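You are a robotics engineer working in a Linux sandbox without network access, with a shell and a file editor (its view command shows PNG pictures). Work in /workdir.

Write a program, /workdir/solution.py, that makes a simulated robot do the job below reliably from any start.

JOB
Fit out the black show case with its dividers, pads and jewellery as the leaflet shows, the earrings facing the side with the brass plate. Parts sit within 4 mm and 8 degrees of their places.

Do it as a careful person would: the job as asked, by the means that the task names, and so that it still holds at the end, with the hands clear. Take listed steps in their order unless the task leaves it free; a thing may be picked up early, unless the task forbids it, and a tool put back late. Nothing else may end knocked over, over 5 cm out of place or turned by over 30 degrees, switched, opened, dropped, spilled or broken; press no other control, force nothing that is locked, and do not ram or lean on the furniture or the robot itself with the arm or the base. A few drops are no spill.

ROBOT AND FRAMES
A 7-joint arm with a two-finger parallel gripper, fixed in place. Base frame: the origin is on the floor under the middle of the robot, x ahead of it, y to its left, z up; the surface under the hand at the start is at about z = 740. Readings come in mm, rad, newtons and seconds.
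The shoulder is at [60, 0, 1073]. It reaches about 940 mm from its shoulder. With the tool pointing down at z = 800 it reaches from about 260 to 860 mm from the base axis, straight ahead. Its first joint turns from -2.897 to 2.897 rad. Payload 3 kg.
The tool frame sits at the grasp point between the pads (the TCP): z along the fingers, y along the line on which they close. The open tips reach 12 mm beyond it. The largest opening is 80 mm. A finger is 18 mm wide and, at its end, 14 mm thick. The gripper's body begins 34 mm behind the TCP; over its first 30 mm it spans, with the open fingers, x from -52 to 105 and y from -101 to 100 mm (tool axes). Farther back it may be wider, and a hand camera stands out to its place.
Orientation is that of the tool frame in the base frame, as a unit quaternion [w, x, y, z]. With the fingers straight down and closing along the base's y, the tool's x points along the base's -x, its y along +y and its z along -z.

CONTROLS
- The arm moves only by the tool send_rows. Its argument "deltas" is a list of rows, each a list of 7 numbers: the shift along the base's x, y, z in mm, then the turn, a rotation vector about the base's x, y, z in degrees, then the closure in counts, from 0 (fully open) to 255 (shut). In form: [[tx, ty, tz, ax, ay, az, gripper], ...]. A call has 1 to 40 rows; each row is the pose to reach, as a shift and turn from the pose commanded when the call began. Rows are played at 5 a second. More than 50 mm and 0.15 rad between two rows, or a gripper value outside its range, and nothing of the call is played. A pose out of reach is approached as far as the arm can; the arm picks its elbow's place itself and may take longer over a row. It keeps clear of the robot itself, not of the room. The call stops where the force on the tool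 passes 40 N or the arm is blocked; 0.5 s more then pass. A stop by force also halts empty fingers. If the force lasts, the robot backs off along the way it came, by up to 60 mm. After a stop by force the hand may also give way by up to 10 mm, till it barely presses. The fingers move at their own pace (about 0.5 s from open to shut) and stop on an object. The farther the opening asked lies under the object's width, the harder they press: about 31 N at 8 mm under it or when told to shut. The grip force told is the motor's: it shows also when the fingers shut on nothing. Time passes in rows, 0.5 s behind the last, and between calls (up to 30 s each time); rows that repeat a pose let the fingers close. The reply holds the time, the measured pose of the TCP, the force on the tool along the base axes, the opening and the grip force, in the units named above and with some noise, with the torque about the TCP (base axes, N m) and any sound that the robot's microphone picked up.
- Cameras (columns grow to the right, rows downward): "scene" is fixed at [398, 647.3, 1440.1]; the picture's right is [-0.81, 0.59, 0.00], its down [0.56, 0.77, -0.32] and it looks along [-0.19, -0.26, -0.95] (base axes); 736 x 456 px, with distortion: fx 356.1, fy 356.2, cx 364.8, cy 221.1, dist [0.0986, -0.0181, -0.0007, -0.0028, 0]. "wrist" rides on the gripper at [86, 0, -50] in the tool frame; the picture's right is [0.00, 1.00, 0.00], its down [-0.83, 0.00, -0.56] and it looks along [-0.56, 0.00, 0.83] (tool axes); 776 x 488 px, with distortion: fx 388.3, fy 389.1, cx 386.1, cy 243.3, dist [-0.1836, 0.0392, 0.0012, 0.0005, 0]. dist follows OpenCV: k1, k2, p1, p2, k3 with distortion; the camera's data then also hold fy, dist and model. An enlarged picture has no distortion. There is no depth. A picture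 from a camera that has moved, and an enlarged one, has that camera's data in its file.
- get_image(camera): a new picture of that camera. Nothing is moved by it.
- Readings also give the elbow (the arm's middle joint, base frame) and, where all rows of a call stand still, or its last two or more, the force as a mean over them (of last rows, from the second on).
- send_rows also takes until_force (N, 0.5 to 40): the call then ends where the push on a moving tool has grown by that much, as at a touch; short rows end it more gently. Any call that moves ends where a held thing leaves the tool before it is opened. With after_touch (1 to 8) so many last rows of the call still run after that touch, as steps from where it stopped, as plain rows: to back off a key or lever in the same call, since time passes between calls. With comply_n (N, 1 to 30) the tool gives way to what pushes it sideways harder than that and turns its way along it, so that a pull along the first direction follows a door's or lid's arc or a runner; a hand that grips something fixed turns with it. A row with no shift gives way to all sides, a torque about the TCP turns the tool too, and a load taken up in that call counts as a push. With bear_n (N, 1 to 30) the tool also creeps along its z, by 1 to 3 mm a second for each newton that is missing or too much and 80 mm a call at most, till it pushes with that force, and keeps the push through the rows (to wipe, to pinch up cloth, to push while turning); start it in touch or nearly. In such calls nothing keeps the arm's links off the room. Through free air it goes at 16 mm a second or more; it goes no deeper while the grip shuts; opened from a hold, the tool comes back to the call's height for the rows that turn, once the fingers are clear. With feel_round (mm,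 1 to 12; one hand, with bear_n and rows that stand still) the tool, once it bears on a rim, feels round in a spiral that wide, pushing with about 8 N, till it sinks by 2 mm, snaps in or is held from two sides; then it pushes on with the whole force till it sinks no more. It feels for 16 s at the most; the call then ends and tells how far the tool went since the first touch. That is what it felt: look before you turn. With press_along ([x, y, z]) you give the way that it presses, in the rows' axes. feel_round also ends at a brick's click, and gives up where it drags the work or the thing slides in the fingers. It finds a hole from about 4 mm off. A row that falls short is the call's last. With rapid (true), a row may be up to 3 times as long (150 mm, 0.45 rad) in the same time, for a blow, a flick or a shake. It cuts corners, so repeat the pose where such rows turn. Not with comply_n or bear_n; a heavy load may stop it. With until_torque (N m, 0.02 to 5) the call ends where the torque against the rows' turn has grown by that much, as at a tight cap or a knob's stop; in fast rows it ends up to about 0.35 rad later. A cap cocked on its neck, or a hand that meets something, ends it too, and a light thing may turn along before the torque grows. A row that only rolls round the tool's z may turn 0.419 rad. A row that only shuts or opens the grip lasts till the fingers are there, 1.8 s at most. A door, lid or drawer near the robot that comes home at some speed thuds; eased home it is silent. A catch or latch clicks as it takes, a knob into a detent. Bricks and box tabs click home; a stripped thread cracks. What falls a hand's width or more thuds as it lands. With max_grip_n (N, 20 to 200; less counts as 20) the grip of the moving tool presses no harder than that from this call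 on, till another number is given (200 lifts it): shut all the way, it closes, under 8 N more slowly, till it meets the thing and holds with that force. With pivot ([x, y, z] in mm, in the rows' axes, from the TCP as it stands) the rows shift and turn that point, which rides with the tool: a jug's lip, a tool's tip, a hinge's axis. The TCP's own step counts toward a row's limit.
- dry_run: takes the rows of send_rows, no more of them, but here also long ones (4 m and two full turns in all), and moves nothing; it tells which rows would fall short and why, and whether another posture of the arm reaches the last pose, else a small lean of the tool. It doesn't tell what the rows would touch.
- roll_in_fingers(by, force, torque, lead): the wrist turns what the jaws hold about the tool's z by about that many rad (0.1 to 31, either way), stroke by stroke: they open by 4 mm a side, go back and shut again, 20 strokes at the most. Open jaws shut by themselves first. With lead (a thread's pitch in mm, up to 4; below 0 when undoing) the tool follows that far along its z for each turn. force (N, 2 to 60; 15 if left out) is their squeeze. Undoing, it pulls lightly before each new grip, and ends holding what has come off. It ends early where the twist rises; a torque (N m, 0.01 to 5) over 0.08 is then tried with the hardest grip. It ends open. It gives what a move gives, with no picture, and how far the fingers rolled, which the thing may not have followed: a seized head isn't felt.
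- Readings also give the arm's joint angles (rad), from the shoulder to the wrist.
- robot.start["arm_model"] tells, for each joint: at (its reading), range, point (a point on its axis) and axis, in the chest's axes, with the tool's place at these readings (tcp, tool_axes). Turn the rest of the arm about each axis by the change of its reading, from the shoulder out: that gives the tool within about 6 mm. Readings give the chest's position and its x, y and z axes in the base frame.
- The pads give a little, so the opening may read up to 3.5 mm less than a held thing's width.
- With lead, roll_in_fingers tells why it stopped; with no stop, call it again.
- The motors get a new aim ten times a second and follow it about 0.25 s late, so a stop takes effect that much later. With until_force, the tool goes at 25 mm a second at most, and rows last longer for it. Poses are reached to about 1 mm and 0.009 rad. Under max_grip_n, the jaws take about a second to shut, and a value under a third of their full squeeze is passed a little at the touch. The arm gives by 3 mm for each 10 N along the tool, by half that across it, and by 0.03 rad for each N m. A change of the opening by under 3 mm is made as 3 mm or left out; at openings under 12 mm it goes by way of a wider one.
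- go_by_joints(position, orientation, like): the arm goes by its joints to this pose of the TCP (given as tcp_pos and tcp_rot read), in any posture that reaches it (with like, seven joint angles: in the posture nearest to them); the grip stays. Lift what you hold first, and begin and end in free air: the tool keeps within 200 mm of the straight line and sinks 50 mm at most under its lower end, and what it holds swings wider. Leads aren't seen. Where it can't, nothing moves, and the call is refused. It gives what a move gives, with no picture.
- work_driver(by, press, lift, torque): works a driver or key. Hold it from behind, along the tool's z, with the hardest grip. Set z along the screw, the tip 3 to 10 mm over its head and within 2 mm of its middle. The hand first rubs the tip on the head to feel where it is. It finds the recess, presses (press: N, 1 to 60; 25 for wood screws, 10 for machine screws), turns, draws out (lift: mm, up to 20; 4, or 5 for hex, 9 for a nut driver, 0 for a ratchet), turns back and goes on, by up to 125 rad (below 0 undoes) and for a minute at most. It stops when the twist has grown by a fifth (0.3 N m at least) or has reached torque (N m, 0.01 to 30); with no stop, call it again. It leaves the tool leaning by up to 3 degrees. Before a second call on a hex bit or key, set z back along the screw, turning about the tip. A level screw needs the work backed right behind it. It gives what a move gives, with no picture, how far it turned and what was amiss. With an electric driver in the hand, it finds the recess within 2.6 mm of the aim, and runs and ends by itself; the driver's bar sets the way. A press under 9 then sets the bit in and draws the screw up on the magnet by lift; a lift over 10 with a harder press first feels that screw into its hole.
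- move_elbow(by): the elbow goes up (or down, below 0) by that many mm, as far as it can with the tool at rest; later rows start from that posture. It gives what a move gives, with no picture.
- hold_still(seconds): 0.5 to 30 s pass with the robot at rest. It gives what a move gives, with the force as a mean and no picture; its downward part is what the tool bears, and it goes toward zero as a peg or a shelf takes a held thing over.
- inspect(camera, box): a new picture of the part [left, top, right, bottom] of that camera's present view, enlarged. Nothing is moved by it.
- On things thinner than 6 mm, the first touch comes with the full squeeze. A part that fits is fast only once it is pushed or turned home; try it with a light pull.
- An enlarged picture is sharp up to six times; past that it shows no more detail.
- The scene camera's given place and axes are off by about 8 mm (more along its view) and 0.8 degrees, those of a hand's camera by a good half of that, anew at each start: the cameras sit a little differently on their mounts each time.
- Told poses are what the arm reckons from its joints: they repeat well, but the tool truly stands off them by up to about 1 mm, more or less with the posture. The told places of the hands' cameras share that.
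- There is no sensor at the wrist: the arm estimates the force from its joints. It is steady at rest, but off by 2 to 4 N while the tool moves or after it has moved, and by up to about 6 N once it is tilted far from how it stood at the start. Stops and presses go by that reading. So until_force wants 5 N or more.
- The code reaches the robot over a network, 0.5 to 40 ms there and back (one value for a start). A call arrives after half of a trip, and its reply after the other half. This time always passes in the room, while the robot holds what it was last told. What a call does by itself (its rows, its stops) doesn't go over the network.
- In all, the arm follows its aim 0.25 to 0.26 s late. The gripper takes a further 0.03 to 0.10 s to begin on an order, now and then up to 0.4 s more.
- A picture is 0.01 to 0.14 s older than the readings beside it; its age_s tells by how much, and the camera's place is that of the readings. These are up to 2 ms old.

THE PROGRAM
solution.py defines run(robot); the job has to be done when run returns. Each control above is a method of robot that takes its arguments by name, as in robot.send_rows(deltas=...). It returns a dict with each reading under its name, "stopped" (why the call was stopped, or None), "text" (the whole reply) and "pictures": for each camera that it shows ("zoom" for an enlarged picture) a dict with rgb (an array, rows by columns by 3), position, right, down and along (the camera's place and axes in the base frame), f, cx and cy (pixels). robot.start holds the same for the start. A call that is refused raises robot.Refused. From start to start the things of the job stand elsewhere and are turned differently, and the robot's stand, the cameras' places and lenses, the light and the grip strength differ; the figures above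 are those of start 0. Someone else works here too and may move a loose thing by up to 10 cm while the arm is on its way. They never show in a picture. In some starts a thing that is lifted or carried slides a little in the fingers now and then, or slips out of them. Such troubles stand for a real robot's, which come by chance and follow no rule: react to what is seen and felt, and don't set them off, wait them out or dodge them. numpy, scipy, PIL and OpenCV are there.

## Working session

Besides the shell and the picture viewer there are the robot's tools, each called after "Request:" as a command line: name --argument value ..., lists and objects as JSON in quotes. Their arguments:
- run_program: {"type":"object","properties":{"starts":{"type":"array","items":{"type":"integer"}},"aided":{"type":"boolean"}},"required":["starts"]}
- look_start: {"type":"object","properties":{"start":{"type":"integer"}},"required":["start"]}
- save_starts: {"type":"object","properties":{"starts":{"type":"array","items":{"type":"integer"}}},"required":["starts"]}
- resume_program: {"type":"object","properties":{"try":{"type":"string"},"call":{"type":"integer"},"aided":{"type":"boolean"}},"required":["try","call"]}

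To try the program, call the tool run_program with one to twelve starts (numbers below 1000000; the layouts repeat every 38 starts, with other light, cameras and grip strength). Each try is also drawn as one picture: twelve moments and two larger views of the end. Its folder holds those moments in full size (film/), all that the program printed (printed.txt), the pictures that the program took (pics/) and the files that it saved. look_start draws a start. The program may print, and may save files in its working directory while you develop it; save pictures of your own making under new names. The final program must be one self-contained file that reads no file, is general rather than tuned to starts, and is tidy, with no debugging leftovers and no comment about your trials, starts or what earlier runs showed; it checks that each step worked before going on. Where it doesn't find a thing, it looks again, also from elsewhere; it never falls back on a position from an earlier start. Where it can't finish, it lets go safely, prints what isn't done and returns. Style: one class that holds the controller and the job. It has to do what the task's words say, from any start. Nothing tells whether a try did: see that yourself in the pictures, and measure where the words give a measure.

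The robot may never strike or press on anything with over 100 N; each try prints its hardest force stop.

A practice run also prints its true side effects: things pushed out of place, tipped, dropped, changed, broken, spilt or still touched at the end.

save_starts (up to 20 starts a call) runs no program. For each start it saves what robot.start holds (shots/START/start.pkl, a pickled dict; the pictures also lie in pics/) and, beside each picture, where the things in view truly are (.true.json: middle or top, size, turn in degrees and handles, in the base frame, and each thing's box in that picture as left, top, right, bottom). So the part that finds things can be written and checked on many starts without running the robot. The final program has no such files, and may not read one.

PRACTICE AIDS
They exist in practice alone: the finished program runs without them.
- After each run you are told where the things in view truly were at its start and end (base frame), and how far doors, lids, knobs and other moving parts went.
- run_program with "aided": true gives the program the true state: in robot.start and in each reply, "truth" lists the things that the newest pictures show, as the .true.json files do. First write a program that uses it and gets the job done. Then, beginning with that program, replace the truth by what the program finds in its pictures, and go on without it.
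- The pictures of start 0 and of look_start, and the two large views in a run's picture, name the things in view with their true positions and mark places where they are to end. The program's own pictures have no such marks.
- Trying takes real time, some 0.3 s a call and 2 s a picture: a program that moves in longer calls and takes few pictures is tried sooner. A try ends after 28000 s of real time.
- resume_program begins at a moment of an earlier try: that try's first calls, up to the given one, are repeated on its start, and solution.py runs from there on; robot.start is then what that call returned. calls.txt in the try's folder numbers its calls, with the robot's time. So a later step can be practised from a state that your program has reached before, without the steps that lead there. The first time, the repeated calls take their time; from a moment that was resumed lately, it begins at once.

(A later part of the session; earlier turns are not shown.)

```bash
cd /workdir; cat src/b_vision.py src/c_arm.py
```

```text
# ---------------------------------------------------------------- pictures and edge fits

# The logarithms of red / green and green / blue, each with its span, and the range of green.
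COLOURS = {
    "cloth": ((0.26, 0.13), (0.16, 0.12), (0, 0.55)),
    "cream": ((0.09, 0.1), (0.15, 0.11), (0.42, 2)),
    "blue": ((-0.15, 0.25), (-0.5, 0.28), (0, 2)),
    "red": ((1.05, 0.45), (-0.15, 0.28), (0, 2)),
    "wood": ((0.3, 0.13), (0.46, 0.16), (0, 2)),
    "pale wood": ((0.18, 0.14), (0.31, 0.13), (0.36, 2)),
    "brass": ((0.4, 0.25), (0.85, 0.65), (0, 2)),
    "gold": ((0.25, 0.35), (1.1, 0.75), (0, 2)),
    "silver": ((0.05, 0.12), (0.03, 0.12), (0.2, 2)),
    "pink": ((0.45, 0.25), (-0.12, 0.17), (0, 2)),
    "black": ((0.07, 0.13), (0.04, 0.12), (0, 0.42)),
    "teal": ((-0.87, 0.5), (0.06, 0.25), (0, 2)),
}
CLOTH = np.array([0.395, 0.3, 0.253])


def project(view, points):
    """Pixels of points given in the camera's axes."""
    depth = np.maximum(points[..., 2], 1)
    x, y = points[..., 0] / depth, points[..., 1] / depth
    k1, k2, p1, p2, k3 = view.dist
    r = np.minimum(x * x + y * y, 3)
    gain = 1 + r * (k1 + r * (k2 + r * k3))
    return np.stack([x * gain + 2 * p1 * x * y + p2 * (r + 2 * x * x),
                     y * gain + p1 * (r + 2 * y * y) + 2 * p2 * x * y], -1) * view.focal + view.centre


def sample(image, pixels, kind=cv2.INTER_LINEAR):
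    pixels = pixels.astype(np.float32)
    return cv2.remap(image, pixels[..., 0], pixels[..., 1], kind, borderMode=cv2.BORDER_REPLICATE)


def in_sight(view, points, blockers=(), border=4):
    """Which points of the base frame lie in the picture with nothing in front of them."""
    local = carry(inverse(view.camera), points)
    pixels, size = project(view, local), np.array(view.image.shape[1::-1])
    seen = (local[:, 2] > 15) & ((pixels > border) & (pixels < size - border)).all(1)
    seen[seen] = ~hidden(view.camera[:3, 3], points[seen], [*view.fingers, *blockers])
    return seen


def visible_edges(view, form, pose, blockers):
    eye = carry(inverse(pose), view.camera[:3, 3])
    edges = np.vstack([form.edges, *[cone_outline(cone, eye) for cone in form.cones]])
    towards = unit(eye - edges[:, :3])
    away, facing = np.sort([(edges[:, 6:9] * towards).sum(1), (edges[:, 9:] * towards).sum(1)], 0)
    # An edge shows as part of the outline, or between two faces that are both well in view.
    seen = ((away < 0) & (facing > 0) | (away > 0.15)) & (np.abs((edges[:, 3:6] * towards).sum(1)) < 0.985)
    if form.bore:
        at_top = edges[:, :2] + towards[:, :2] * (form.height - edges[:, 2:3]) / towards[:, 2:]
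        seen &= (np.hypot(*edges[:, :2].T) > form.bore + 0.1) | (np.hypot(*at_top.T) < form.bore + 0.01)
    edges, own = edges[seen], [placed(solid, pose, -0.5) for solid in form.solids if not form.bore]
    return edges[in_sight(view, carry(pose, edges[:, :3]), [*own, *blockers])]


def find_edges(view, to_camera, edges, reach):
    """Seeks a step in colour up to reach pixels across each sample.

    Returns where it is, which way it runs, how clear it is and how long the sample shows.
    """
    pixels = project(view, carry(to_camera, edges[:, :3]))
    ahead = project(view, carry(to_camera, edges[:, :3] + 0.1 * edges[:, 3:6])) - pixels
    along = unit(ahead)
    across = np.c_[-along[:, 1], along[:, 0]]
    offsets = np.arange(-reach - 3, reach + 3.1, 0.5)
    rays = pixels[:, None] + across[:, None] * offsets[:, None]
    profile = np.mean([sample(view.image, rays + k * along[:, None], cv2.INTER_CUBIC)
                       for k in (-2, -1, 0, 1, 2)], 0)
    slope = 2 * gaussian_filter1d(profile, 1.6, axis=1, order=1)
    size = np.linalg.norm(slope, axis=2)
    contrast = np.linalg.norm(slope / (gaussian_filter1d(profile, 3, axis=1) + 0.06), axis=2)
    peaks = (size[:, 1:-1] > size[:, :-2]) & (size[:, 1:-1] >= size[:, 2:])
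    merit = peaks * (np.abs(offsets[1:-1]) <= reach) * np.minimum(contrast[:, 1:-1], 0.25)
    merit *= np.exp(-(offsets[1:-1] / reach) ** 2)
    rows, best = np.arange(len(edges)), merit.argmax(1) + 1
    before, at, after = size[rows, best - 1], size[rows, best], size[rows, best + 1]
    offset = offsets[best] + np.clip(0.25 * (before - after) / (before - 2 * at + after - 1e-9), -1, 1)
    clear = np.clip((contrast[rows, best] - 0.03) / 0.08, 0, 1) * (merit.max(1) > 0)
    return pixels + across * offset[:, None], across, clear, np.linalg.norm(ahead, axis=1)


def fit_edges(views, samples, model, spread, reaches, start=0.0):
    """Finds the numbers x, expected within spread of zero, that lay the samples on the edges seen.

    model(x) gives the shape's pose in each view's camera, samples(x) its visible samples there.
    Returns x and the share of the samples that lie on an edge.
    """
    spread, x, support = np.array(spread, float), np.zeros(len(spread)) + start, 0.0
    for reach in reaches:
        sets = samples(x)
        if sum(len(edges) for edges in sets) < 12:
            return x, 0.0
        found = [find_edges(view, to_camera, edges, reach) if len(edges) else None
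                 for view, to_camera, edges in zip(views, model(x), sets)]

        def misses(numbers):
            return np.concatenate([((project(view, carry(to_camera, edges[:, :3])) - hit[0]) * hit[1]).sum(1)
                                   for view, to_camera, edges, hit in zip(views, model(numbers), sets, found)
                                   if hit])

        clear, length = (np.concatenate([hit[k] for hit in found if hit]) for k in (2, 3))
        clear, miss = clear * length / length.mean(), misses(x)
        slopes = np.array([(misses(x + nudge) - miss) * 1e3 for nudge in np.diag(spread) * 1e-3]).T
        step = np.zeros(len(x))
        for _ in range(6):
            weight = clear / (1 + ((miss + slopes @ step) / (0.3 * reach)) ** 2) ** 2 * 4 / reach
            step = -np.linalg.solve(slopes.T @ (slopes * weight[:, None]) + np.eye(len(x)),
                                    slopes.T @ (weight * miss) + x / spread)
        x = x + step * spread
        support = np.mean(clear * np.exp(-((miss + slopes @ step) / 1.2) ** 2))
    return x, support


def fit_pose(views, form, pose, spread, reaches, blockers=(), pivot=None, start=0.0):
    """Fits a shape near a pose; spread holds for shifts along and turns about the pivot's axes."""
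    pivot = pose @ pose_of(form.middle) if pivot is None else pivot
    rest, eyes = inverse(pivot) @ pose, [inverse(view.camera) for view in views]

    def moved(x):
        return pivot @ twist(x) @ rest

    x, support = fit_edges(views, lambda x: [visible_edges(v, form, moved(x), blockers) for v in views],
                           lambda x: [eye @ moved(x) for eye in eyes], spread, reaches, start)
    return moved(x), support


def edge_field(colours, blur=0.0):
    """The edges of a picture as vectors of twice their angle, up to one long."""
    colours = cv2.GaussianBlur(colours, (0, 0), blur) if blur else colours
    dx, dy = (cv2.Sobel(np.log(colours + 0.06), -1, *order) / 8 for order in ((1, 0), (0, 1)))
    field = np.dstack([(dx * dx - dy * dy).sum(2), 2 * (dx * dy).sum(2)])
    return -field / ((dx * dx + dy * dy).sum(2) + 0.07 ** 2)[..., None]


def best_fit(views, form, starts, spread, reaches, blockers=(), pivot=None, draws=2000):
    """Rates many poses scattered round the starts, fits the most likely ones and keeps the best."""
    nudges = np.random.default_rng(0).uniform(-1.4, 1.4, (draws, 6)) * spread
    turns, fits = Rotation.from_rotvec(nudges[:, 3:]).as_matrix(), []
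    fields = [cv2.GaussianBlur(view.field, (0, 0), reaches[0] / 4) for view in views]
    for start in starts:
        about, rating = start @ pose_of(form.middle) if pivot is None else pivot, np.zeros(draws)
        for view, field in zip(views, fields):
            edges = visible_edges(view, form, start, blockers)
            edges = edges[::len(edges) // 150 + 1]
            ends = carry(inverse(about) @ start, np.vstack([edges[:, :3], edges[:, :3] + edges[:, 3:6]]))
            for some in np.array_split(np.arange(draws), draws // 250) if len(edges) else ():
                moved = ends @ turns[some].transpose(0, 2, 1) + nudges[some, None, :3]
                pixels, ahead = np.split(project(view, carry(inverse(view.camera) @ about, moved)), 2, 1)
                (u, v), found = unit(ahead - pixels).transpose(2, 0, 1), sample(field, pixels)
                agreement = found[..., 0] * (u * u - v * v) + found[..., 1] * 2 * u * v
                rating[some] += agreement @ np.linalg.norm(ahead - pixels, axis=2).mean(0)
        fits += [fit_pose(views, form, start, spread, reaches, blockers, pivot, nudge)
                 for nudge in (0.0, *nudges[np.argsort(-rating)[:5]])]
    return max(fits, key=lambda fit: fit[1])


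def plan_view(view, z, step, blockers=()):
    """The picture laid out on a level plane: its colours, its edges and where it is known."""
    eye, along = view.camera[:3, 3], view.camera[:3, 2]
    distance = (z - eye[2]) / min(along[2], -0.6)
    frame = flat(*(eye + along * distance)[:2], z, heading(view.camera[:3, 0]))
    half = np.array([1.15, 0.8]) * distance
    u, v = np.meshgrid(*[np.arange(-h, h, step) for h in half])
    points = carry(frame, np.stack([u, v, 0 * u], -1))
    known = in_sight(view, points[::3, ::3].reshape(-1, 3), blockers).reshape(u[::3, ::3].shape)
    known = np.repeat(np.repeat(known, 3, 0), 3, 1)[:u.shape[0], :u.shape[1]].astype(np.float32)
    smooth = cv2.GaussianBlur(view.image, (0, 0), 0.4 + 100 * step / distance)
    colours = sample(smooth, project(view, carry(inverse(view.camera), points)))
    return SimpleNamespace(colours=colours, field=edge_field(colours) * known[..., None], known=known,
                           corner=frame @ flat(*-half, 0))


def search(view, form, floor, colour, count, blockers=()):
    """The most likely places of a shape that stands on a level floor, as (score, pose).

    A place scores for edges along the shape's outline, and for the colour just within it only.
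    """
    size = np.hypot(*form.half)
    step = 0.33 * np.sqrt(size)
    edges = form.outline
    plan = plan_view(view, floor + edges[0, 2], step, blockers)
    paint = (tint(plan.colours, colour) * plan.known).astype(np.float32) if colour else 0 * plan.known
    layers, reach = (*plan.field.transpose(2, 0, 1), plan.known, paint), int(size / step) + 5
    best, best_yaw = np.full(paint.shape, -9, np.float32), np.zeros(paint.shape)
    for yaw in np.arange(0, 2 * np.pi / form.turns, 1.6 * step / size) if form.turns else [0.0]:
        points, tangents = edges[:, :3] @ turn(UP * yaw).T / step, edges[:, 3:6] @ turn(UP * yaw).T
        angles, inward = 2 * heading(tangents.T), 2.2 * np.cross(UP, tangents)
        kernels = np.zeros((4, 2 * reach + 1, 2 * reach + 1), np.float32)
        for layer, offset, weights in ((0, 0, np.cos(angles)), (1, 0, np.sin(angles)), (2, 0, 1),
                                       (3, inward, 1), (3, -inward, -1)):
            cells = np.round(points + offset).astype(int) + reach
            np.add.at(kernels[layer], (cells[:, 1], cells[:, 0]), weights / len(edges))
        cosine, sine, seen, painted = (cv2.filter2D(layer, -1, kernel, borderType=cv2.BORDER_CONSTANT)
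                                       for layer, kernel in zip(layers, kernels))
        score = (cosine + sine + painted) / np.maximum(seen, 0.8)
        best_yaw[score > best] = yaw
        best = np.maximum(best, score)
    found = []
    for _ in range(count):
        row, column = np.unravel_index(best.argmax(), best.shape)
        yaw = best_yaw[row, column]
        found.append((best[row, column], plan.corner @ flat(column * step, row * step, -edges[0, 2], yaw)))
        taken = cv2.boxPoints(((float(column), float(row)), tuple((2 * form.half + 10) / step), yaw / DEG))
        cv2.fillConvexPoly(best, taken.astype(np.int32), -9)
    return found


def tint(colours, name):
    """How well the colours, given as red, green and blue, match the named one: from 0 to 1."""
    red, green, blue = np.moveaxis(np.log(colours + 0.02), -1, 0)
    (warm, warm_span), (yellow, yellow_span), (darkest, lightest) = COLOURS[name]
    match = np.exp(-((red - green - warm) / warm_span) ** 4 - ((green - blue - yellow) / yellow_span) ** 4)
    return match * (colours[..., 1] >= darkest) * (colours[..., 1] <= lightest)


def colours_at(views, points, blockers=()):
    """The colours that the views show at points of the base frame, one row for each sight."""
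    colours = [sample(view.image, project(view, carry(inverse(view.camera), points))[None])[0]
               [in_sight(view, points, blockers)] for view in views]
    return np.vstack([np.zeros((0, 3)), *colours])


def find_case(view, guesses=(), blockers=()):
    """The pose of the case in a picture and how well its edges fit there."""
    places = search(view, CASE, TABLE_Z + BOARD_HEIGHT, "black", 2, blockers)
    return best_fit([view], CASE, [*guesses, *[pose for _, pose in places]], (10, 10, 9, 0.01, 0.01, 0.025),
                    (6, 4, 3, 2), blockers, draws=4000)


def calibrate(views, sightings, mount):
    """Fits the camera's place on the hand and the level pose of the case that the views show.

    The sightings are the poses of the case in the first of the views.
    """
    spread = np.array([6, 6, 6, 0.008, 0.008, 0.008, 15, 15, 8, 0.05])
    case = levelled(sightings[0])
    rim = CASE.edges[::12, :3]
    marks = [project(view, carry(inverse(view.camera) @ alike(CASE, pose, case), rim))
             for view, pose in zip(views, sightings)]

    def model(x):
        return [inverse(view.tool @ mount @ twist(x[:6])) @ case @ flat(*x[6:]) for view in views]

    def misses(x):
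        return np.r_[x / spread, np.ravel([project(view, carry(to_camera, rim)) - mark
                                           for view, to_camera, mark in zip(views, model(x), marks)]) / 3]

    x = least_squares(misses, np.zeros(10), x_scale=spread, loss="soft_l1").x
    mount, case = mount @ twist(x[:6]), case @ flat(*x[6:])
    for view in views:
        view.camera = view.tool @ mount
    edges = [visible_edges(view, CASE, case, ()) for view in views]
    x, support = fit_edges(views, lambda _: edges, model, spread, (6, 4, 3, 2))
    return mount @ twist(x[:6]), case @ flat(*x[6:]), support


# ---------------------------------------------------------------- the controller and the job

def thing(form, colour=None):
    """Something on the table; seat is its pose in the case's axes once it has been put in.

    A thing that has gone astray may lie anyhow; last is the point where it was last known to be.
    """
    name = form.kind if colour in (None, form.kind) else f"{colour} {form.kind}"
    return SimpleNamespace(name=name, form=form, colour=colour, pose=None, seat=None, astray=False, last=None)


class ShowCaseFitter:
    """Moves the arm, keeps track of the things on the table and does the job."""

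    def __init__(self, robot):
        self.robot = robot
        self.grip = 0
        self.note(robot.start)
        self.aim = self.tool
        picture = robot.start["pictures"]["wrist"]
        self.told_mount = inverse(self.tool) @ pose_of(picture["position"], self.camera_axes(picture))
        self.mount, self.gain = self.told_mount, np.ones(3, np.float32)
        model = robot.start["arm_model"]
        self.shoulder = np.add(robot.start["chest position"], model["point"][1])
        low, high = model["range"][6]
        self.yaw_range = (-high + 0.1, -low - 0.1)

        self.table_z, self.middle = TABLE_Z, None
        self.facing = heading(self.tool[:3, 3] - self.shoulder)
        self.case, self.board, self.leaflet = thing(CASE), thing(BOARD, "cloth"), thing(LEAFLET)
        self.divider_holder, self.card_holder = thing(DIVIDER_HOLDER, "wood"), thing(CARD_HOLDER, "wood")
        self.parts = [thing(step.form, step.colour) for step in STEPS]
        self.things = [self.case, self.board, self.leaflet, self.divider_holder, self.card_holder, *self.parts]
        self.held = self.hold = self.gripped = None
        self.holder_home, self.blocked = None, []

    # ------------------------------------------------------------ readings

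    def note(self, reply):
        w, x, y, z = reply["tcp_rot"]
        self.tool = pose_of(reply["tcp_pos"], Rotation.from_quat([x, y, z, w]).as_matrix())
        self.force = np.array(reply["force"], float)
        self.opening, self.stopped = reply["grip_width"], reply["stopped"]
        self.elbow, self.joints = np.array(reply["elbow"]), reply["joint angles"]

    @staticmethod
    def camera_axes(picture):
        axes = np.array([picture["right"], picture["down"], picture["along"]]).T
        return Rotation.from_matrix(axes).as_matrix()

    def look(self):
        """A picture of the hand camera, with the arm at rest."""
        self.note(self.robot.hold_still(seconds=0.5))
        picture = self.robot.get_image(camera="wrist")["pictures"]["wrist"]
        # The camera's axes are told more finely than the tool's.
        self.tool = pose_of(self.tool[:3, 3], self.camera_axes(picture) @ self.told_mount[:3, :3].T)
        image = picture["rgb"].astype(np.float32) / 255 * self.gain
        return SimpleNamespace(
            image=image, field=edge_field(image, 0.8), tool=self.tool, camera=self.tool @ self.mount,
            focal=np.array([picture["f"], picture.get("fy", picture["f"])]),
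            centre=np.array([picture["cx"], picture["cy"]]), dist=picture.get("dist", np.zeros(5)), places={},
            fingers=[placed(box(*corners), self.tool, 1.2) for corners in finger_boxes(self.opening)])

    # ------------------------------------------------------------ reach and clearance

    def lean_and_yaw(self, pose):
        """Splits the tool's turn; the yaw is unwrapped the way the last joint can go."""
        lean = swing(-UP, pose[:3, 2])
        middle = heading(pose[:3, 3] - self.shoulder) + np.mean(self.yaw_range)
        yaw = heading((turn(-lean) @ pose[:3, :3] @ TOOL_DOWN)[:, 0])
        return lean, middle + (yaw - middle + np.pi) % (2 * np.pi) - np.pi

    def arm_shape(self, pose):
        """The distance from the shoulder to the wrist, and the angle of the sixth joint."""
        arm = pose[:3, 3] - 207 * pose[:3, 2] - self.shoulder
        along = arm @ pose[:3, 2]
        across = np.linalg.norm(arm - along * pose[:3, 2]) - 88
        stretch = np.hypot(across, along)
        forearm = np.arccos(np.clip((392.8 ** 2 + stretch ** 2 - 326.6 ** 2) / (2 * 392.8 * stretch), -1, 1))
        return stretch, np.arctan2(across, along) - forearm - 0.2115

    def in_reach(self, pose):
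        yaw = self.lean_and_yaw(pose)[1] - heading(pose[:3, 3] - self.shoulder)
        stretch, bend = self.arm_shape(pose)
        return 195 < stretch < 710 and bend > -0.45 and self.yaw_range[0] < yaw < self.yaw_range[1]

    def reaches(self, *poses):
        """Asks the arm whether it can go through these poses."""
        path = [pose for start, end in zip((self.aim, *poses), poses)
                for pose in self.between(start, end, 300, 0.8)]
        try:
            return "fall short" not in self.robot.dry_run(deltas=self.rows(path))["text"]
        except self.robot.Refused:
            return False

    def solids(self, without=(), grow=0.0):
        """What is known to stand in the room, less these things and the one in the hand."""
        return [placed(solid, item.pose, grow) for item in self.things
                if item.pose is not None and not any(item is other for other in (self.held, *without))
                for solid in item.form.solids]

    def room(self, poses, points, without=()):
        """How far points that ride with the tool stay clear of everything at these poses."""
        points = np.vstack([carry(pose, points) for pose in poses])
        # Little is known of the room beyond the ends of the board, so the hand keeps out of it.
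        beyond = 0 if self.board.pose is None else np.abs(carry(inverse(self.board.pose), points)[:, 0]).max()
        return min(gap(points, self.solids(without)), points[:, 2].min() - self.table_z, BOARD.half[0] + 140 - beyond)

    def hand_points(self):
        load = [carry(self.hold, self.held.form.edges[:, :3])] if self.held else []
        return np.vstack([HAND_BODY, finger_points(self.opening)[::3], *load])

    # ------------------------------------------------------------ motion

    def between(self, start, end, step=45.0, angle=0.14):
        """Poses along a straight line, as far apart as two rows may be."""
        (lean0, yaw0), (lean1, yaw1) = self.lean_and_yaw(start), self.lean_and_yaw(end)
        shift = end[:3, 3] - start[:3, 3]
        count = np.ceil(max(np.linalg.norm(shift) / step, 1,
                            (np.linalg.norm(lean1 - lean0) + abs(yaw1 - yaw0)) / angle))
        return [pose_of(start[:3, 3] + k * shift,
                        turn(lean0 + k * (lean1 - lean0)) @ tool_axes(yaw0 + k * (yaw1 - yaw0)))
                for k in np.arange(1, count + 1) / count]

    def rows(self, poses):
        return [[*map(float, pose[:3, 3] - self.aim[:3, 3]),
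                 *map(float, turn_vector(pose[:3, :3] @ self.aim[:3, :3].T) / DEG), self.grip]
                for pose in poses]

    def follow(self, poses, **options):
        """Plays the poses as rows and tells whether the arm got to the last one."""
        for first in range(0, len(poses), 40):
            part = poses[first:first + 40]
            reply = self.robot.send_rows(deltas=self.rows(part), **options)
            self.note(reply)
            self.aim = part[-1]
            if self.stopped or "out of reach" in reply["text"]:
                self.aim = self.tool
                return False
        return True

    def move(self, pose, step=45.0, **options):
        return self.follow(self.between(self.aim, pose, step), **options)

    def rise(self, height, step=10.0, **options):
        return self.move(shifted(self.aim, UP * height), step, **options)

    def open_to(self, opening):
        grip = int(np.clip(round(255 * (1 - opening / 80)), 0, 255))
        if grip != self.grip:
            self.grip = grip
            self.follow([self.aim])

    def ahead(self, distance, height, axes):
        """A pose above the table, in front of the shoulder."""
        return pose_of(self.shoulder * (1, 1, 0) + turn(UP * self.facing) @ (distance, 0, self.table_z + height), axes)

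    def retreat(self):
        """Takes the hand high above the near side of the table, and the arm into its plain posture."""
        rest = self.ahead(380, 300, tool_axes(self.facing))
        self.rise(max(0.0, self.table_z + 160 - self.aim[2, 3]), 20)
        self.move(pose_of(rest[:3, 3], self.aim[:3, :3]))
        x, y, z, w = Rotation.from_matrix(rest[:3, :3]).as_quat().tolist()
        with suppress(self.robot.Refused):
            self.note(self.robot.go_by_joints(position=rest[:3, 3].tolist(), orientation=[w, x, y, z],
                                              like=[float(self.facing), -0.4, 0, 2.6, 0, 0.9, 0]))
            self.aim = self.tool if self.stopped else rest
            self.dev("retreat", self.tool, rest, self.joints)

    def travel(self, pose):
        """Goes up, across and down to a pose, as low as the things on the way allow."""
        points, step = self.hand_points(), 35.0 if self.held else 45.0

        def raised(corner, height):
            return shifted(corner, UP * max(0.0, self.table_z + height - carry(corner, points)[:, 2].min()))

        for hubs, height in product(((), (self.aim, pose)), range(64, 200, 22)):
            corners = [raised(corner, height) for corner in
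                       (self.aim, *[self.ahead(480, 120, end[:3, :3]) for end in hubs], pose)]
            across = [p for start, end in zip(corners, corners[1:]) for p in self.between(start, end, step)]
            needed = min(14, self.room(corners[:1], points) - 1, self.room(corners[-1:], points) - 1)
            if all(map(self.in_reach, across)) and self.room(across, points) > max(needed, 4):
                return self.follow(self.between(self.aim, corners[0], 20) + across
                                   + self.between(corners[-1], pose, 20))
        return False

    def lift_elbow(self):
        """Brings the elbow back up when it has wandered to a side."""
        aside = unit(np.cross(UP, self.tool[:3, 3] - 207 * self.tool[:3, 2] - self.shoulder))
        if abs(aside @ (self.elbow - self.shoulder)) > 70:
            self.dev("elbow", aside @ (self.elbow - self.shoulder))
            self.note(self.robot.move_elbow(by=300))
            self.dev("elbow", aside @ (self.elbow - self.shoulder), self.tool, self.aim)

    def camera_pose(self, target, distance, yaw, slant):
        """The tool's pose that has the camera look at a point, slant off the vertical."""
        axes = tool_axes(yaw, slant - np.arccos(self.mount[2, 2]))
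        return pose_of(target - axes @ carry(self.mount, (0, -0.08 * distance, distance)), axes)

    def view_of(self, target, distance, yaws, slants=(30, 38, 46, 54, 62, 20, 10), without=()):
        """A picture of a point from the first of these sides that the hand can get to."""
        if abs(self.joints[2]) > 0.8 and not self.held:
            # The upper arm has twisted round, which would soon bring the first joint to its limit.
            self.retreat()
        for yaw, slant in product(yaws, slants):
            pose = self.camera_pose(np.array(target), distance, yaw, slant * DEG)
            eye = carry(pose, self.mount[:3, 3])
            if (self.in_reach(pose) and self.room([pose], self.hand_points()) > 14
                    and not hidden(eye, np.array([target]) + 8 * UP, self.solids(without, -1))[0]
                    and self.reaches(pose) and self.travel(pose)):
                self.lift_elbow()
                return self.look()
        return None
```

```bash
cd /workdir; cat src/d_find.py; cat w/main_d.py
```

```text
    # ------------------------------------------------------------ finding things

    def set_case(self, pose):
        self.case.pose = flat(*pose[:2, 3], self.table_z + BOARD_HEIGHT, heading(pose[:3, 0]))
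        for part in self.parts:
            if part.seat is not None:
                part.pose = self.case.pose @ part.seat

    def sweep_for_case(self):
        """Looks along the table until the case shows clearly."""
        first, best = np.clip(self.facing, -0.2, 0.8), (None, 0.0)
        for side in first + np.array([0, -0.8, 0.8, -1.6, 1.6]):
            target = turn(UP * side) @ (560, 0, TABLE_Z + 30)
            view = self.view_of(target, 470, [side], (25, 32, 40))
            if view is not None:
                best = max(best, find_case(view), key=lambda fit: fit[1])
                if best[1] > 0.75:
                    break
        return levelled(best[0]) if best[1] > 0.55 else None

    def measure_case(self):
        """Finds the case and the camera's true place on the hand. Returns the pictures it took."""
        case = self.sweep_for_case()
        if case is None:
            return None
        outward = heading(case[:3, 3] - self.shoulder)
        skew = (heading(case[:3, 0]) - outward + np.pi / 4) % (np.pi / 2) - np.pi / 4
        self.facing, self.middle = outward + (skew if abs(skew) < 25 * DEG else 0), case[:3, 3]
        # Until it is found, the leaflet is taken to stand close behind the case.
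        self.leaflet.pose = flat(*case[:2, 3], TABLE_Z, self.facing - np.pi / 2) @ flat(0, 225, 0)
        near = [self.view_of(carry(case, (0, 0, CASE_HEIGHT)), 250, self.facing + np.array(yaws) * DEG, slants)
                for yaws, slants in (((-90, -75, -60), (25, 34)), ((0,), (48, 54, 60)),
                                     ((90, 75), (25, 34)), ((170, 150, 130), (15, 5, 0)))]
        near, overhead = [view for view in near if view is not None], self.survey(SURVEY)
        if len(near) < 2 or len(overhead) < 2:
            return None
        sightings = [find_case(view, [case])[0] for view in (*near, overhead[0])]
        mount, case, support = calibrate(near + overhead, sightings, self.told_mount)
        if support < 0.7:
            return None
        self.mount, self.case.pose, self.table_z = mount, case, case[2, 3] - BOARD_HEIGHT
        for view in near + overhead:
            view.camera = view.tool @ mount
        self.balance_colours(near, overhead)
        return near, overhead

    def balance_colours(self, near, overhead):
        """Takes the light's cast out of the pictures, going by the cloth round the case."""
        around = [(x, y, 0) for x, y in product(range(-400, 401, 10), range(-200, 201, 10))]
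        colours = colours_at(overhead, carry(self.case.pose, around), self.solids())
        match = tint(colours, "cloth")
        gain = np.float32(CLOTH / np.median(colours[match >= match.max() / 2], 0))
        self.gain = self.gain * gain
        for view in near + overhead:
            view.image = view.image * gain

    def find_plate(self, views):
        """Turns the case's axes so that the brass plate is at -y."""
        plate = np.array([(x, -CASE_OUTER[1] - 0.6, z) for x, z in product(range(-20, 21, 4), (12, 15, 18))])
        sides = [self.case.pose, self.case.pose @ flat(0, 0, 0, np.pi)]
        for more in (None, *sides):
            if more is not None:
                yaws = heading(more[:3, 1]) + np.array([0, 25, -25, 50, -50]) * DEG
                view = self.view_of(carry(more, (0, -CASE_OUTER[1], 24)), 150, yaws, (45, 35, 25, 15))
                views = [] if view is None else [view]
            for side in sides:
                facing = [view for view in views if unit(carry(inverse(side), view.camera[:3, 3]) - plate[0])[1] < -0.2]
                colours = colours_at(facing, carry(side, plate), self.solids())
                if len(colours) > 10 and np.median(tint(colours, "brass")) > 0.5:
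                    self.case.pose = side
                    return True
        return False

    def survey(self, places):
        """Pictures from above these places, given from where the case first stood."""
        frame = flat(*self.middle, self.facing - np.pi / 2)
        views = [self.view_of(carry(frame, (x, y, 0)), 400, [self.facing], range(22, 60, 4), self.things)
                 for x, y in places]
        return [view for view in views if view is not None]

    def spot(self, views):
        """Seeks all the missing things in the pictures, the large ones first and strays last."""
        finders = {"board": self.find_board, "leaflet": self.find_leaflet, "long": self.find_divider,
                   "short": self.find_divider, "card": self.find_card}
        missing = [item for item in self.things if item.pose is None and item is not self.held]
        for item in sorted(missing, key=lambda item: (item.astray, {"bangle": 1, "ring": 2}.get(item.form.kind, 0))):
            if views and (item is self.board or self.board.pose is not None):
                item.pose = finders.get(item.form.kind, self.find_loose)(item, views)
                if item.astray and item.form.thin:
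                    item.pose = self.find_loose(item, views)

    def blockers(self, item):
        return self.solids([item, self.board], 0.3)

    def find_board(self, item, views):
        places = [place for view in views
                  for place in search(view, BOARD, self.table_z, item.colour, 1, self.blockers(item))]
        pose, support = best_fit(views, BOARD, [pose for _, pose in places], (8, 8, 0.3, 0.001, 0.001, 0.02),
                                 (8, 4, 2), self.blockers(item), draws=500)
        return alike(BOARD, pose, flat(0, 0, 0, self.facing - np.pi / 2)) if support > 0.42 else None

    def find_leaflet(self, item, views):
        pose = self.board.pose @ flat(0, BOARD.half[1] + 140, 0)
        for spread, reaches in (((90, 50, 0.5, 0.001, 0.001, 0.3), (32, 16, 8, 4, 2)),
                                ((20, 12, 1, 0.005, 0.001, 0.05), (12, 8, 4, 2))):
            pose, support = best_fit(views, LEAFLET, [pose], spread, reaches, self.blockers(item), draws=4000)
        return pose if support > 0.45 else None

    def find_divider(self, item, views):
        if self.divider_holder.pose is None:
            return None
        slots = [self.divider_holder.pose @ flat(0, y, 5) for y in (-35, 0, 35)]
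        slots = [slot for slot in slots if self.is_free(item, slot)]
        if not slots:
            return None
        pose, support = best_fit(views, item.form, slots, (15, 3, 1, 0.02, 0.003, 0.03), (6, 4, 2),
                                 self.blockers(item), draws=800)
        return pose if support > 0.45 and self.coloured(item, pose, views) else None

    def find_card(self, item, views):
        if self.card_holder.pose is None:
            return None
        head = np.array([(x, 0, z) for x, z in product(range(-22, 23, 4), (52, 56, 60))])
        upright = alike(CARD_HOLDER, self.card_holder.pose, self.board.pose) @ flat(0, 0, 4)
        starts = [upright @ pose_of((x, 0, 0), turn([lean, 0, 0]))
                  for x, lean in product(range(-110, 111, 4), (0.09, -0.09))]
        start = max(starts, key=lambda pose: tint(colours_at(views, carry(pose, head)), item.colour).sum())
        pose, support = best_fit(views, CARD, [start], (4, 1, 1, 0.08, 0.01, 0.02), (6, 4, 2), self.blockers(item))
        if support < 0.4 or not self.coloured(item, pose, views):
            return None
        # Earrings on the side in view hide much of the card's own colour.
        body = colours_at(views, carry(pose, head * (0.8, 1, 2) - 82 * UP), self.blockers(item))
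        bare = len(body) > 10 and tint(body, item.colour).mean() > 0.85
        front_in_view = carry(inverse(pose), views[0].camera[:3, 3])[1] < 0
        return pose @ flat(0, 0, 0, np.pi if bare == front_in_view else 0)

    def find_loose(self, item, views):
        """Tries the most likely places of a thing on the board or near it; a stray may lie higher up."""
        ways = [(item.form, np.eye(4), BOARD_HEIGHT)]
        if item.astray:
            form, within = laid_flat(item.form) if item.form.thin else ways[0][:2]
            ways += [(form, within, BOARD_HEIGHT + floor) for floor in (0, 14, 30)[not item.form.thin:]]
        colour, tried, best = item.colour if item.form.turns else None, [], (None, 0.35)
        places = [] if item.pose is None else [(np.inf, item.pose)]
        for view, (form, within, floor) in product(views, ways):
            key = form.kind, colour, floor
            if key not in view.places:
                view.places[key] = search(view, form, self.table_z + floor, colour, 6, self.blockers(item))
            places += [(score, pose @ within) for score, pose in view.places[key]]
        for _, pose in sorted(places, key=lambda place: -place[0]):
            middle = carry(pose, item.form.middle)
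            if (len(tried) < 5 + 7 * item.astray and best[1] < (0.85 if item.form.thin else 0.6)
                    and (np.abs(carry(inverse(self.board.pose), middle)[:2]) < BOARD.half + 160).all()
                    and self.is_free(item, pose) and all(np.linalg.norm(middle - other) > 10 for other in tried)):
                doubt = 15 if item.form is CARD_HOLDER else 8 if item.astray else 5
                tried.append(middle)
                pose, support = max((self.settle(item, pose @ flat(0, 0, 0, yaw), views, doubt)
                                     for yaw in ((0, np.pi / 2) if item.form is CREAM else (0,))), key=lambda fit: fit[1])
                if support > best[1] and self.is_free(item, pose) and self.coloured(item, pose, views):
                    best = pose, support
        return best[0]

    def is_free(self, item, pose):
        """Whether a thing could be there: beside the others or, if it is a stray, on top of them."""
        middle = carry(pose, item.form.middle)
        others = [other for other in (self.case, self.leaflet, self.card_holder, *self.parts)
                  if other is not item and other.pose is not None]
        if item.astray:
            return gap(middle[None], self.solids([item, self.board])) > -1 and all(
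                np.linalg.norm(middle - carry(other.pose, other.form.middle)) > 8
                for other in others if other.form is item.form)
        return all((np.abs(carry(inverse(other.pose), middle) - other.form.middle)
                    > (*other.form.half + 3, other.form.height / 2 + 30)).any() for other in others)

    def coloured(self, item, pose, views):
        """Whether the pictures show the thing's own colour there."""
        form = item.form
        if form is CARD:
            points = np.array([(x, 0, z) for x, z in product(range(-20, 21, 4), (53, 59))])
        elif form.turns:
            lying = form.thin and tilt_of(pose) > 30 * DEG
            points = form.outline[:, :3] * (*np.maximum(1 - 5 / form.half, 0), 0.5 if lying else 1)
        else:
            rim, bore = np.split(form.outline[:, :3], 2)
            points = np.vstack([(rim + bore) / 2, bore - 3 * UP])
        colours = colours_at(views, carry(pose, points), self.blockers(item))
        if len(colours) < 5:
            return False
        if form.turns:
            return tint(colours, item.colour).mean() > 0.3
        return item.colour == max(("gold", "silver"), key=lambda metal: tint(colours, metal).mean())

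    def resting(self, item, pose):
        """The ways a thing may lie near a pose: on the board, on the table, aslant on the step between
        the two or, if it is a stray, on top of something."""
        form, board = item.form, self.board.pose
        middle, yaw = carry(pose, form.middle), heading(pose[:3, 0])
        local = carry(inverse(board), middle)[:2]
        axis = (np.abs(local) - BOARD.half).argmax()
        beyond, outward = abs(local[axis]) - BOARD.half[axis], board[:3, axis] * np.sign(local[axis])
        radius = np.abs(outward @ turn(UP * yaw))[:2] @ form.half if form.turns else form.half[0]
        ways = [(BOARD_HEIGHT, 0.0)] * int(beyond < 8) + [(0.0, 0.0)] * int(beyond > radius - 8)
        if -8 < beyond < radius + 10:
            ways += [(BOARD_HEIGHT / k, np.arcsin(BOARD_HEIGHT / (k * radius))) for k in (1.25, 1.7)]
        if item.astray:
            under = floor_under(carry(pose, 0.8 * form.outline[:, :3]), self.solids([item, self.board]))
            ways += [(under - self.table_z, 0.0)] * int(under > self.table_z)
        poses = []
        for height, slope in ways:
            axes = turn(np.cross(UP, outward) * slope) @ turn(UP * yaw)
            poses.append(pose_of((*(middle - axes @ form.middle)[:2], self.table_z + height), axes))
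        return poses

    def settle(self, item, pose, views, doubt):
        """Fits a thing that lies within about doubt of a pose; the plainer way to lie is preferred."""
        form, blockers, fits = item.form, self.blockers(item), []

        def attempt(start, spread, draws, favour):
            fit, support = best_fit(views, form, [start], spread, (8, 4, 2), blockers, draws=draws)
            shown, whole = (sum(len(visible_edges(view, form, fit, solids)) for view in views)
                            for solids in (blockers, ()))
            fits.append((fit, support * min(1, shown / (0.4 * whole + 1)) + favour))

        if item.astray:
            levers = np.maximum(np.roll((*form.half, form.height / 2), 1), np.roll((*form.half, form.height / 2), 2))
            sways = np.minimum(1.5 * doubt / levers, 0.45) * (1, 1, 1 if form.turns else 1e-3)
            attempt(pose, (doubt, doubt, doubt, *sways), int(2500 * doubt), -0.05)
            pose = fits[0][0] if fits[0][1] > 0.45 else pose
        if form.thin:
            attempt(pose, (doubt, doubt / 2, 1, 0.05, 0.005, doubt / 2 / form.half[0]), 2000, 0.0)
        for start in [] if form.thin else self.resting(item, pose):
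            spin, sway = min(doubt, 4) / form.half.max() if form.turns else 1e-3, 0.3 * tilt_of(start)
            if sway < 0.004:
                attempt(start, (doubt, doubt, 0.5, 0.004, 0.004, spin), 1000, 0.03)
            else:
                attempt(start, (doubt, doubt, 2, sway, sway, spin), 3000, 0.0)
        return max(fits, key=lambda fit: fit[1])

    def take_stock(self):
        """Finds the loose things anew; what doesn't show stays where it was thought to be."""
        views = self.survey(SURVEY)
        loose = [item for item in self.things[3:] if item.seat is None and item is not self.held]
        former = [item.pose for item in loose]
        for item in loose:
            item.pose = None
        self.spot(views)
        for item, pose in zip(loose, former):
            if item.pose is None and pose is not None and self.is_free(item, pose):
                item.pose = pose

    def look_round(self, point):
        """Seeks what is missing in pictures of a point from three sides."""
        target = (*point[:2], self.table_z + 20)
        views = [self.view_of(target, 330, self.facing + np.array(yaws) * DEG, slants, self.things)
                 for yaws, slants in (((170, 140), (20, 10, 0)), ((50, 70, 30, 90), range(22, 60, 6)),
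                                      ((-40, -20, -60), range(22, 60, 6)))]
        self.spot([view for view in views[::-1] if view is not None])

    def lose(self, item):
        """Forgets where a thing is; if a divider or card has gone from its holder, that is in doubt too."""
        if item.pose is not None:
            item.last = carry(item.pose, item.form.middle)
        for holder, forms in ((self.divider_holder, (LONG, SHORT)), (self.card_holder, (CARD,))):
            if item is holder or not item.astray and any(item.form is form for form in forms):
                for other in self.things:
                    if other is holder or other.seat is None and any(other.form is form for form in forms):
                        other.pose = None
        item.pose, item.seat, item.astray = None, None, item is not self.card_holder

    def close_view(self, item, side=0.0):
        """A picture of a thing from near by; dividers and cards are seen from their sides."""
        form = item.form
        yaws = self.facing + np.array([0, -30, 30, -60, 60, 90]) * DEG
        slants = (46, 54, 62, 38, 30) if form.thin and tilt_of(item.pose) < 45 * DEG else (30, 38, 46, 54, 62, 20, 10)
        if form.thin:
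            skew = (heading(item.pose[:3, 0]) - self.facing) % np.pi - np.pi / 2
            yaws = self.facing + skew + np.array([0, -25, 25, 180, -50, 50]) * DEG
        return self.view_of(carry(item.pose, form.middle), 150 + 1.1 * form.half.max(), yaws + side, slants,
                            [item] if item.seat is None and not item.astray else self.things)

    def refit(self, item, views, doubt):
        """Measures a thing anew and tells whether it is still about where it was."""
        pose, support = self.settle(item, item.pose, views, doubt)
        if support < 0.45 or not self.coloured(item, pose, views[:1]):
            return False
        item.pose = pose
        return True

    def right_way_up(self, item, views):
        """Turns a divider's pose over if the pictures show its notches on the other side."""
        def contrast(pose):
            sights = [[colours_at([view], carry(pose, np.add([point], (x, 0, 0)))) for x in (0, -7, 7)]
                      for view, point in product(views, NOTCHES[item.form.kind])]
            return sum(np.linalg.norm(notch - (left + right) / 2) for notch, left, right in sights
                       if len(notch) and len(left) and len(right)) * (2 + pose[2, 2])

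        item.pose = max(item.pose, item.pose @ pose_of(DIVIDER_HEIGHT * UP, turn([np.pi, 0, 0])), key=contrast)

    def examine(self, item):
        """Measures a thing from near by, a stray from both sides, and returns the pictures.

        If it has gone, it is sought where it last was, then all over the board, then round the board.
        """
        for search_for_it in (lambda: None, lambda: item.last is None or self.look_round(item.last),
                              self.take_stock, lambda: self.spot(self.survey(WIDER_SURVEY)), self.take_stock):
            search_for_it()
            if item.pose is not None:
                views = [self.close_view(item, side) for side in (np.pi, 0)[not item.astray:]]
                views = [view for view in views[::-1] if view is not None]
                if not views:
                    self.retreat()
                elif self.refit(item, views, 7 if item.astray else 4):
                    if item.astray and item.form.kind in NOTCHES:
                        self.right_way_up(item, views)
                    return views
            self.lose(item)
        return None

    def held_solids(self, view):
        return [placed(solid, view.tool @ self.hold, 1.0) for solid in self.held.form.solids] if self.held else []

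    def refit_case(self, view):
        """Measures the case, with the dividers that are in it, and returns its pose as this view shows it."""
        dividers = [part for part in self.parts if part.seat is not None and part.form.height == DIVIDER_HEIGHT]
        form = joined(CASE, [(part.form, part.seat) for part in dividers])
        blockers = self.solids([self.case, self.board, *dividers], 0.3) + self.held_solids(view)
        (pose, support), moved = (
            best_fit([view], form, [self.case.pose], (doubt, doubt, 0.3, 0.002, 0.002, doubt / 150),
                     (4 + doubt, 4, 2), blockers, draws=400 * doubt) for doubt in (1, 4))
        if moved[1] > support + 0.05:
            pose, support = moved
        if support < 0.55:
            return None
        self.set_case(pose)
        return pose

    def seek_case(self):
        """Finds the case again after it has been moved."""
        for shift in (0, -150, 150):
            target = carry(self.case.pose, (shift, 0, CASE_HEIGHT))
            view = self.view_of(target, 400, [self.facing], range(22, 60, 4), self.things)
            if view is not None:
                pose, support = find_case(view, [self.case.pose], self.held_solids(view))
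                if support > 0.5:
                    self.set_case(alike(CASE, pose, self.case.pose))
                    return self.refit_case(view) is not None
        return False
# drop tests: lets go of parts on purpose, early in the carry, to practise the recovery
def main(s,first):
    rng=np.random.default_rng(int(abs(s.tool[0,3]*7+s.mount[0,3]*1000+s.robot.start['pictures']['wrist']['f']*1000))%100000 if SEED is None else SEED)
    st=SimpleNamespace(left=None,count={},on=False)
    follow=s.follow; put_in=s.put_in
    def fol(poses,**o):
        if st.on and st.left is not None and s.held is not None:
            if len(poses)>st.left:
                k=int(st.left); part=poses[:k+2]; rows=s.rows(part)
                for r in rows[k:]: r[6]=int(np.clip(255*(1-(s.opening+9)/80),0,255))
                s.note(s.robot.send_rows(deltas=rows)); s.aim=s.tool; st.left=None
                print('DROP',s.held.name,'row',k,'at',s.tool[:3,3],'call',s.robot.n); st.item=s.held
                s.note(s.robot.send_rows(deltas=s.rows([s.aim]*2))); return False
            st.left-=len(poses)
        return follow(poses,**o)
    def pin(step,plan):
        i=[x is step for x in STEPS].index(True)
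        st.on=True
        if st.count.get(i,0)<REPEAT and step.form.kind in KINDS and rng.random()<KINDS[step.form.kind]: st.left=rng.integers(*DROP_ROWS)
        st.count[i]=st.count.get(i,0)+1
        r=put_in(step,plan); st.on=False; st.left=None; return r
    s.follow=fol; s.put_in=pin
    ex=s.examine
    def examine(item):
        was=item.astray; v=ex(item)
        if was or item.astray:
            key={'red':'drum'}.get(item.form.kind,item.form.kind)
            ts=[t for t in s.robot.truth or [] if key in t['name'].replace('earring','') and (item.form.turns in (2,4) or item.colour in t['name'])]
            c=carry(item.pose,item.form.middle) if item.pose is not None else item.last
            t=min(ts,key=lambda t:np.linalg.norm(c-t['centre'])) if ts else None
            print('  STRAY',item.name,'found' if v else 'MISSING',c,'tilt %.0f'%(tilt_of(item.pose)/DEG if v else -1),'board',carry(inverse(s.board.pose),c).round(),'truth',t and (t['centre'],t['yaw'],t['tilt'],t['foot_top_z']))
        return v
    s.examine=examine
    if first is None: print('prepare',s.prepare(),[x.name for x in s.things if x.pose is None])
    for step in STEPS[first or 0:LAST]:
        if step.seat[2,3]>CASE_FLOOR and not any(p.seat is not None and p.form.half[0]==PAD_HALF and np.hypot(*(p.seat-step.seat)[:2,3])<10 for p in s.parts): continue
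        if not s.fit_part(step):
            say('FAILED',step.form.kind,step.colour); print('FAILED',step.form.kind,step.colour)
            if s.held: s.let_go(40)
            if STOP: break
            for p in s.parts:
                if p.astray and p.seat is None: p.astray=False; p.colour='gone'; p.pose=p.pose if p.pose is not None else flat(0,-2000,0)
    if s.holder_home is not None: say('home',s.slide_card_holder([np.zeros(3)]))
    s.survey(SURVEY[:1])
COLOURS['gone']=((9,.1),(9,.1),(2,3))
SEED=None; DROP_ROWS=(8,15); LAST=3; REPEAT=1; STOP=True
KINDS={'long':1,'short':1}
```

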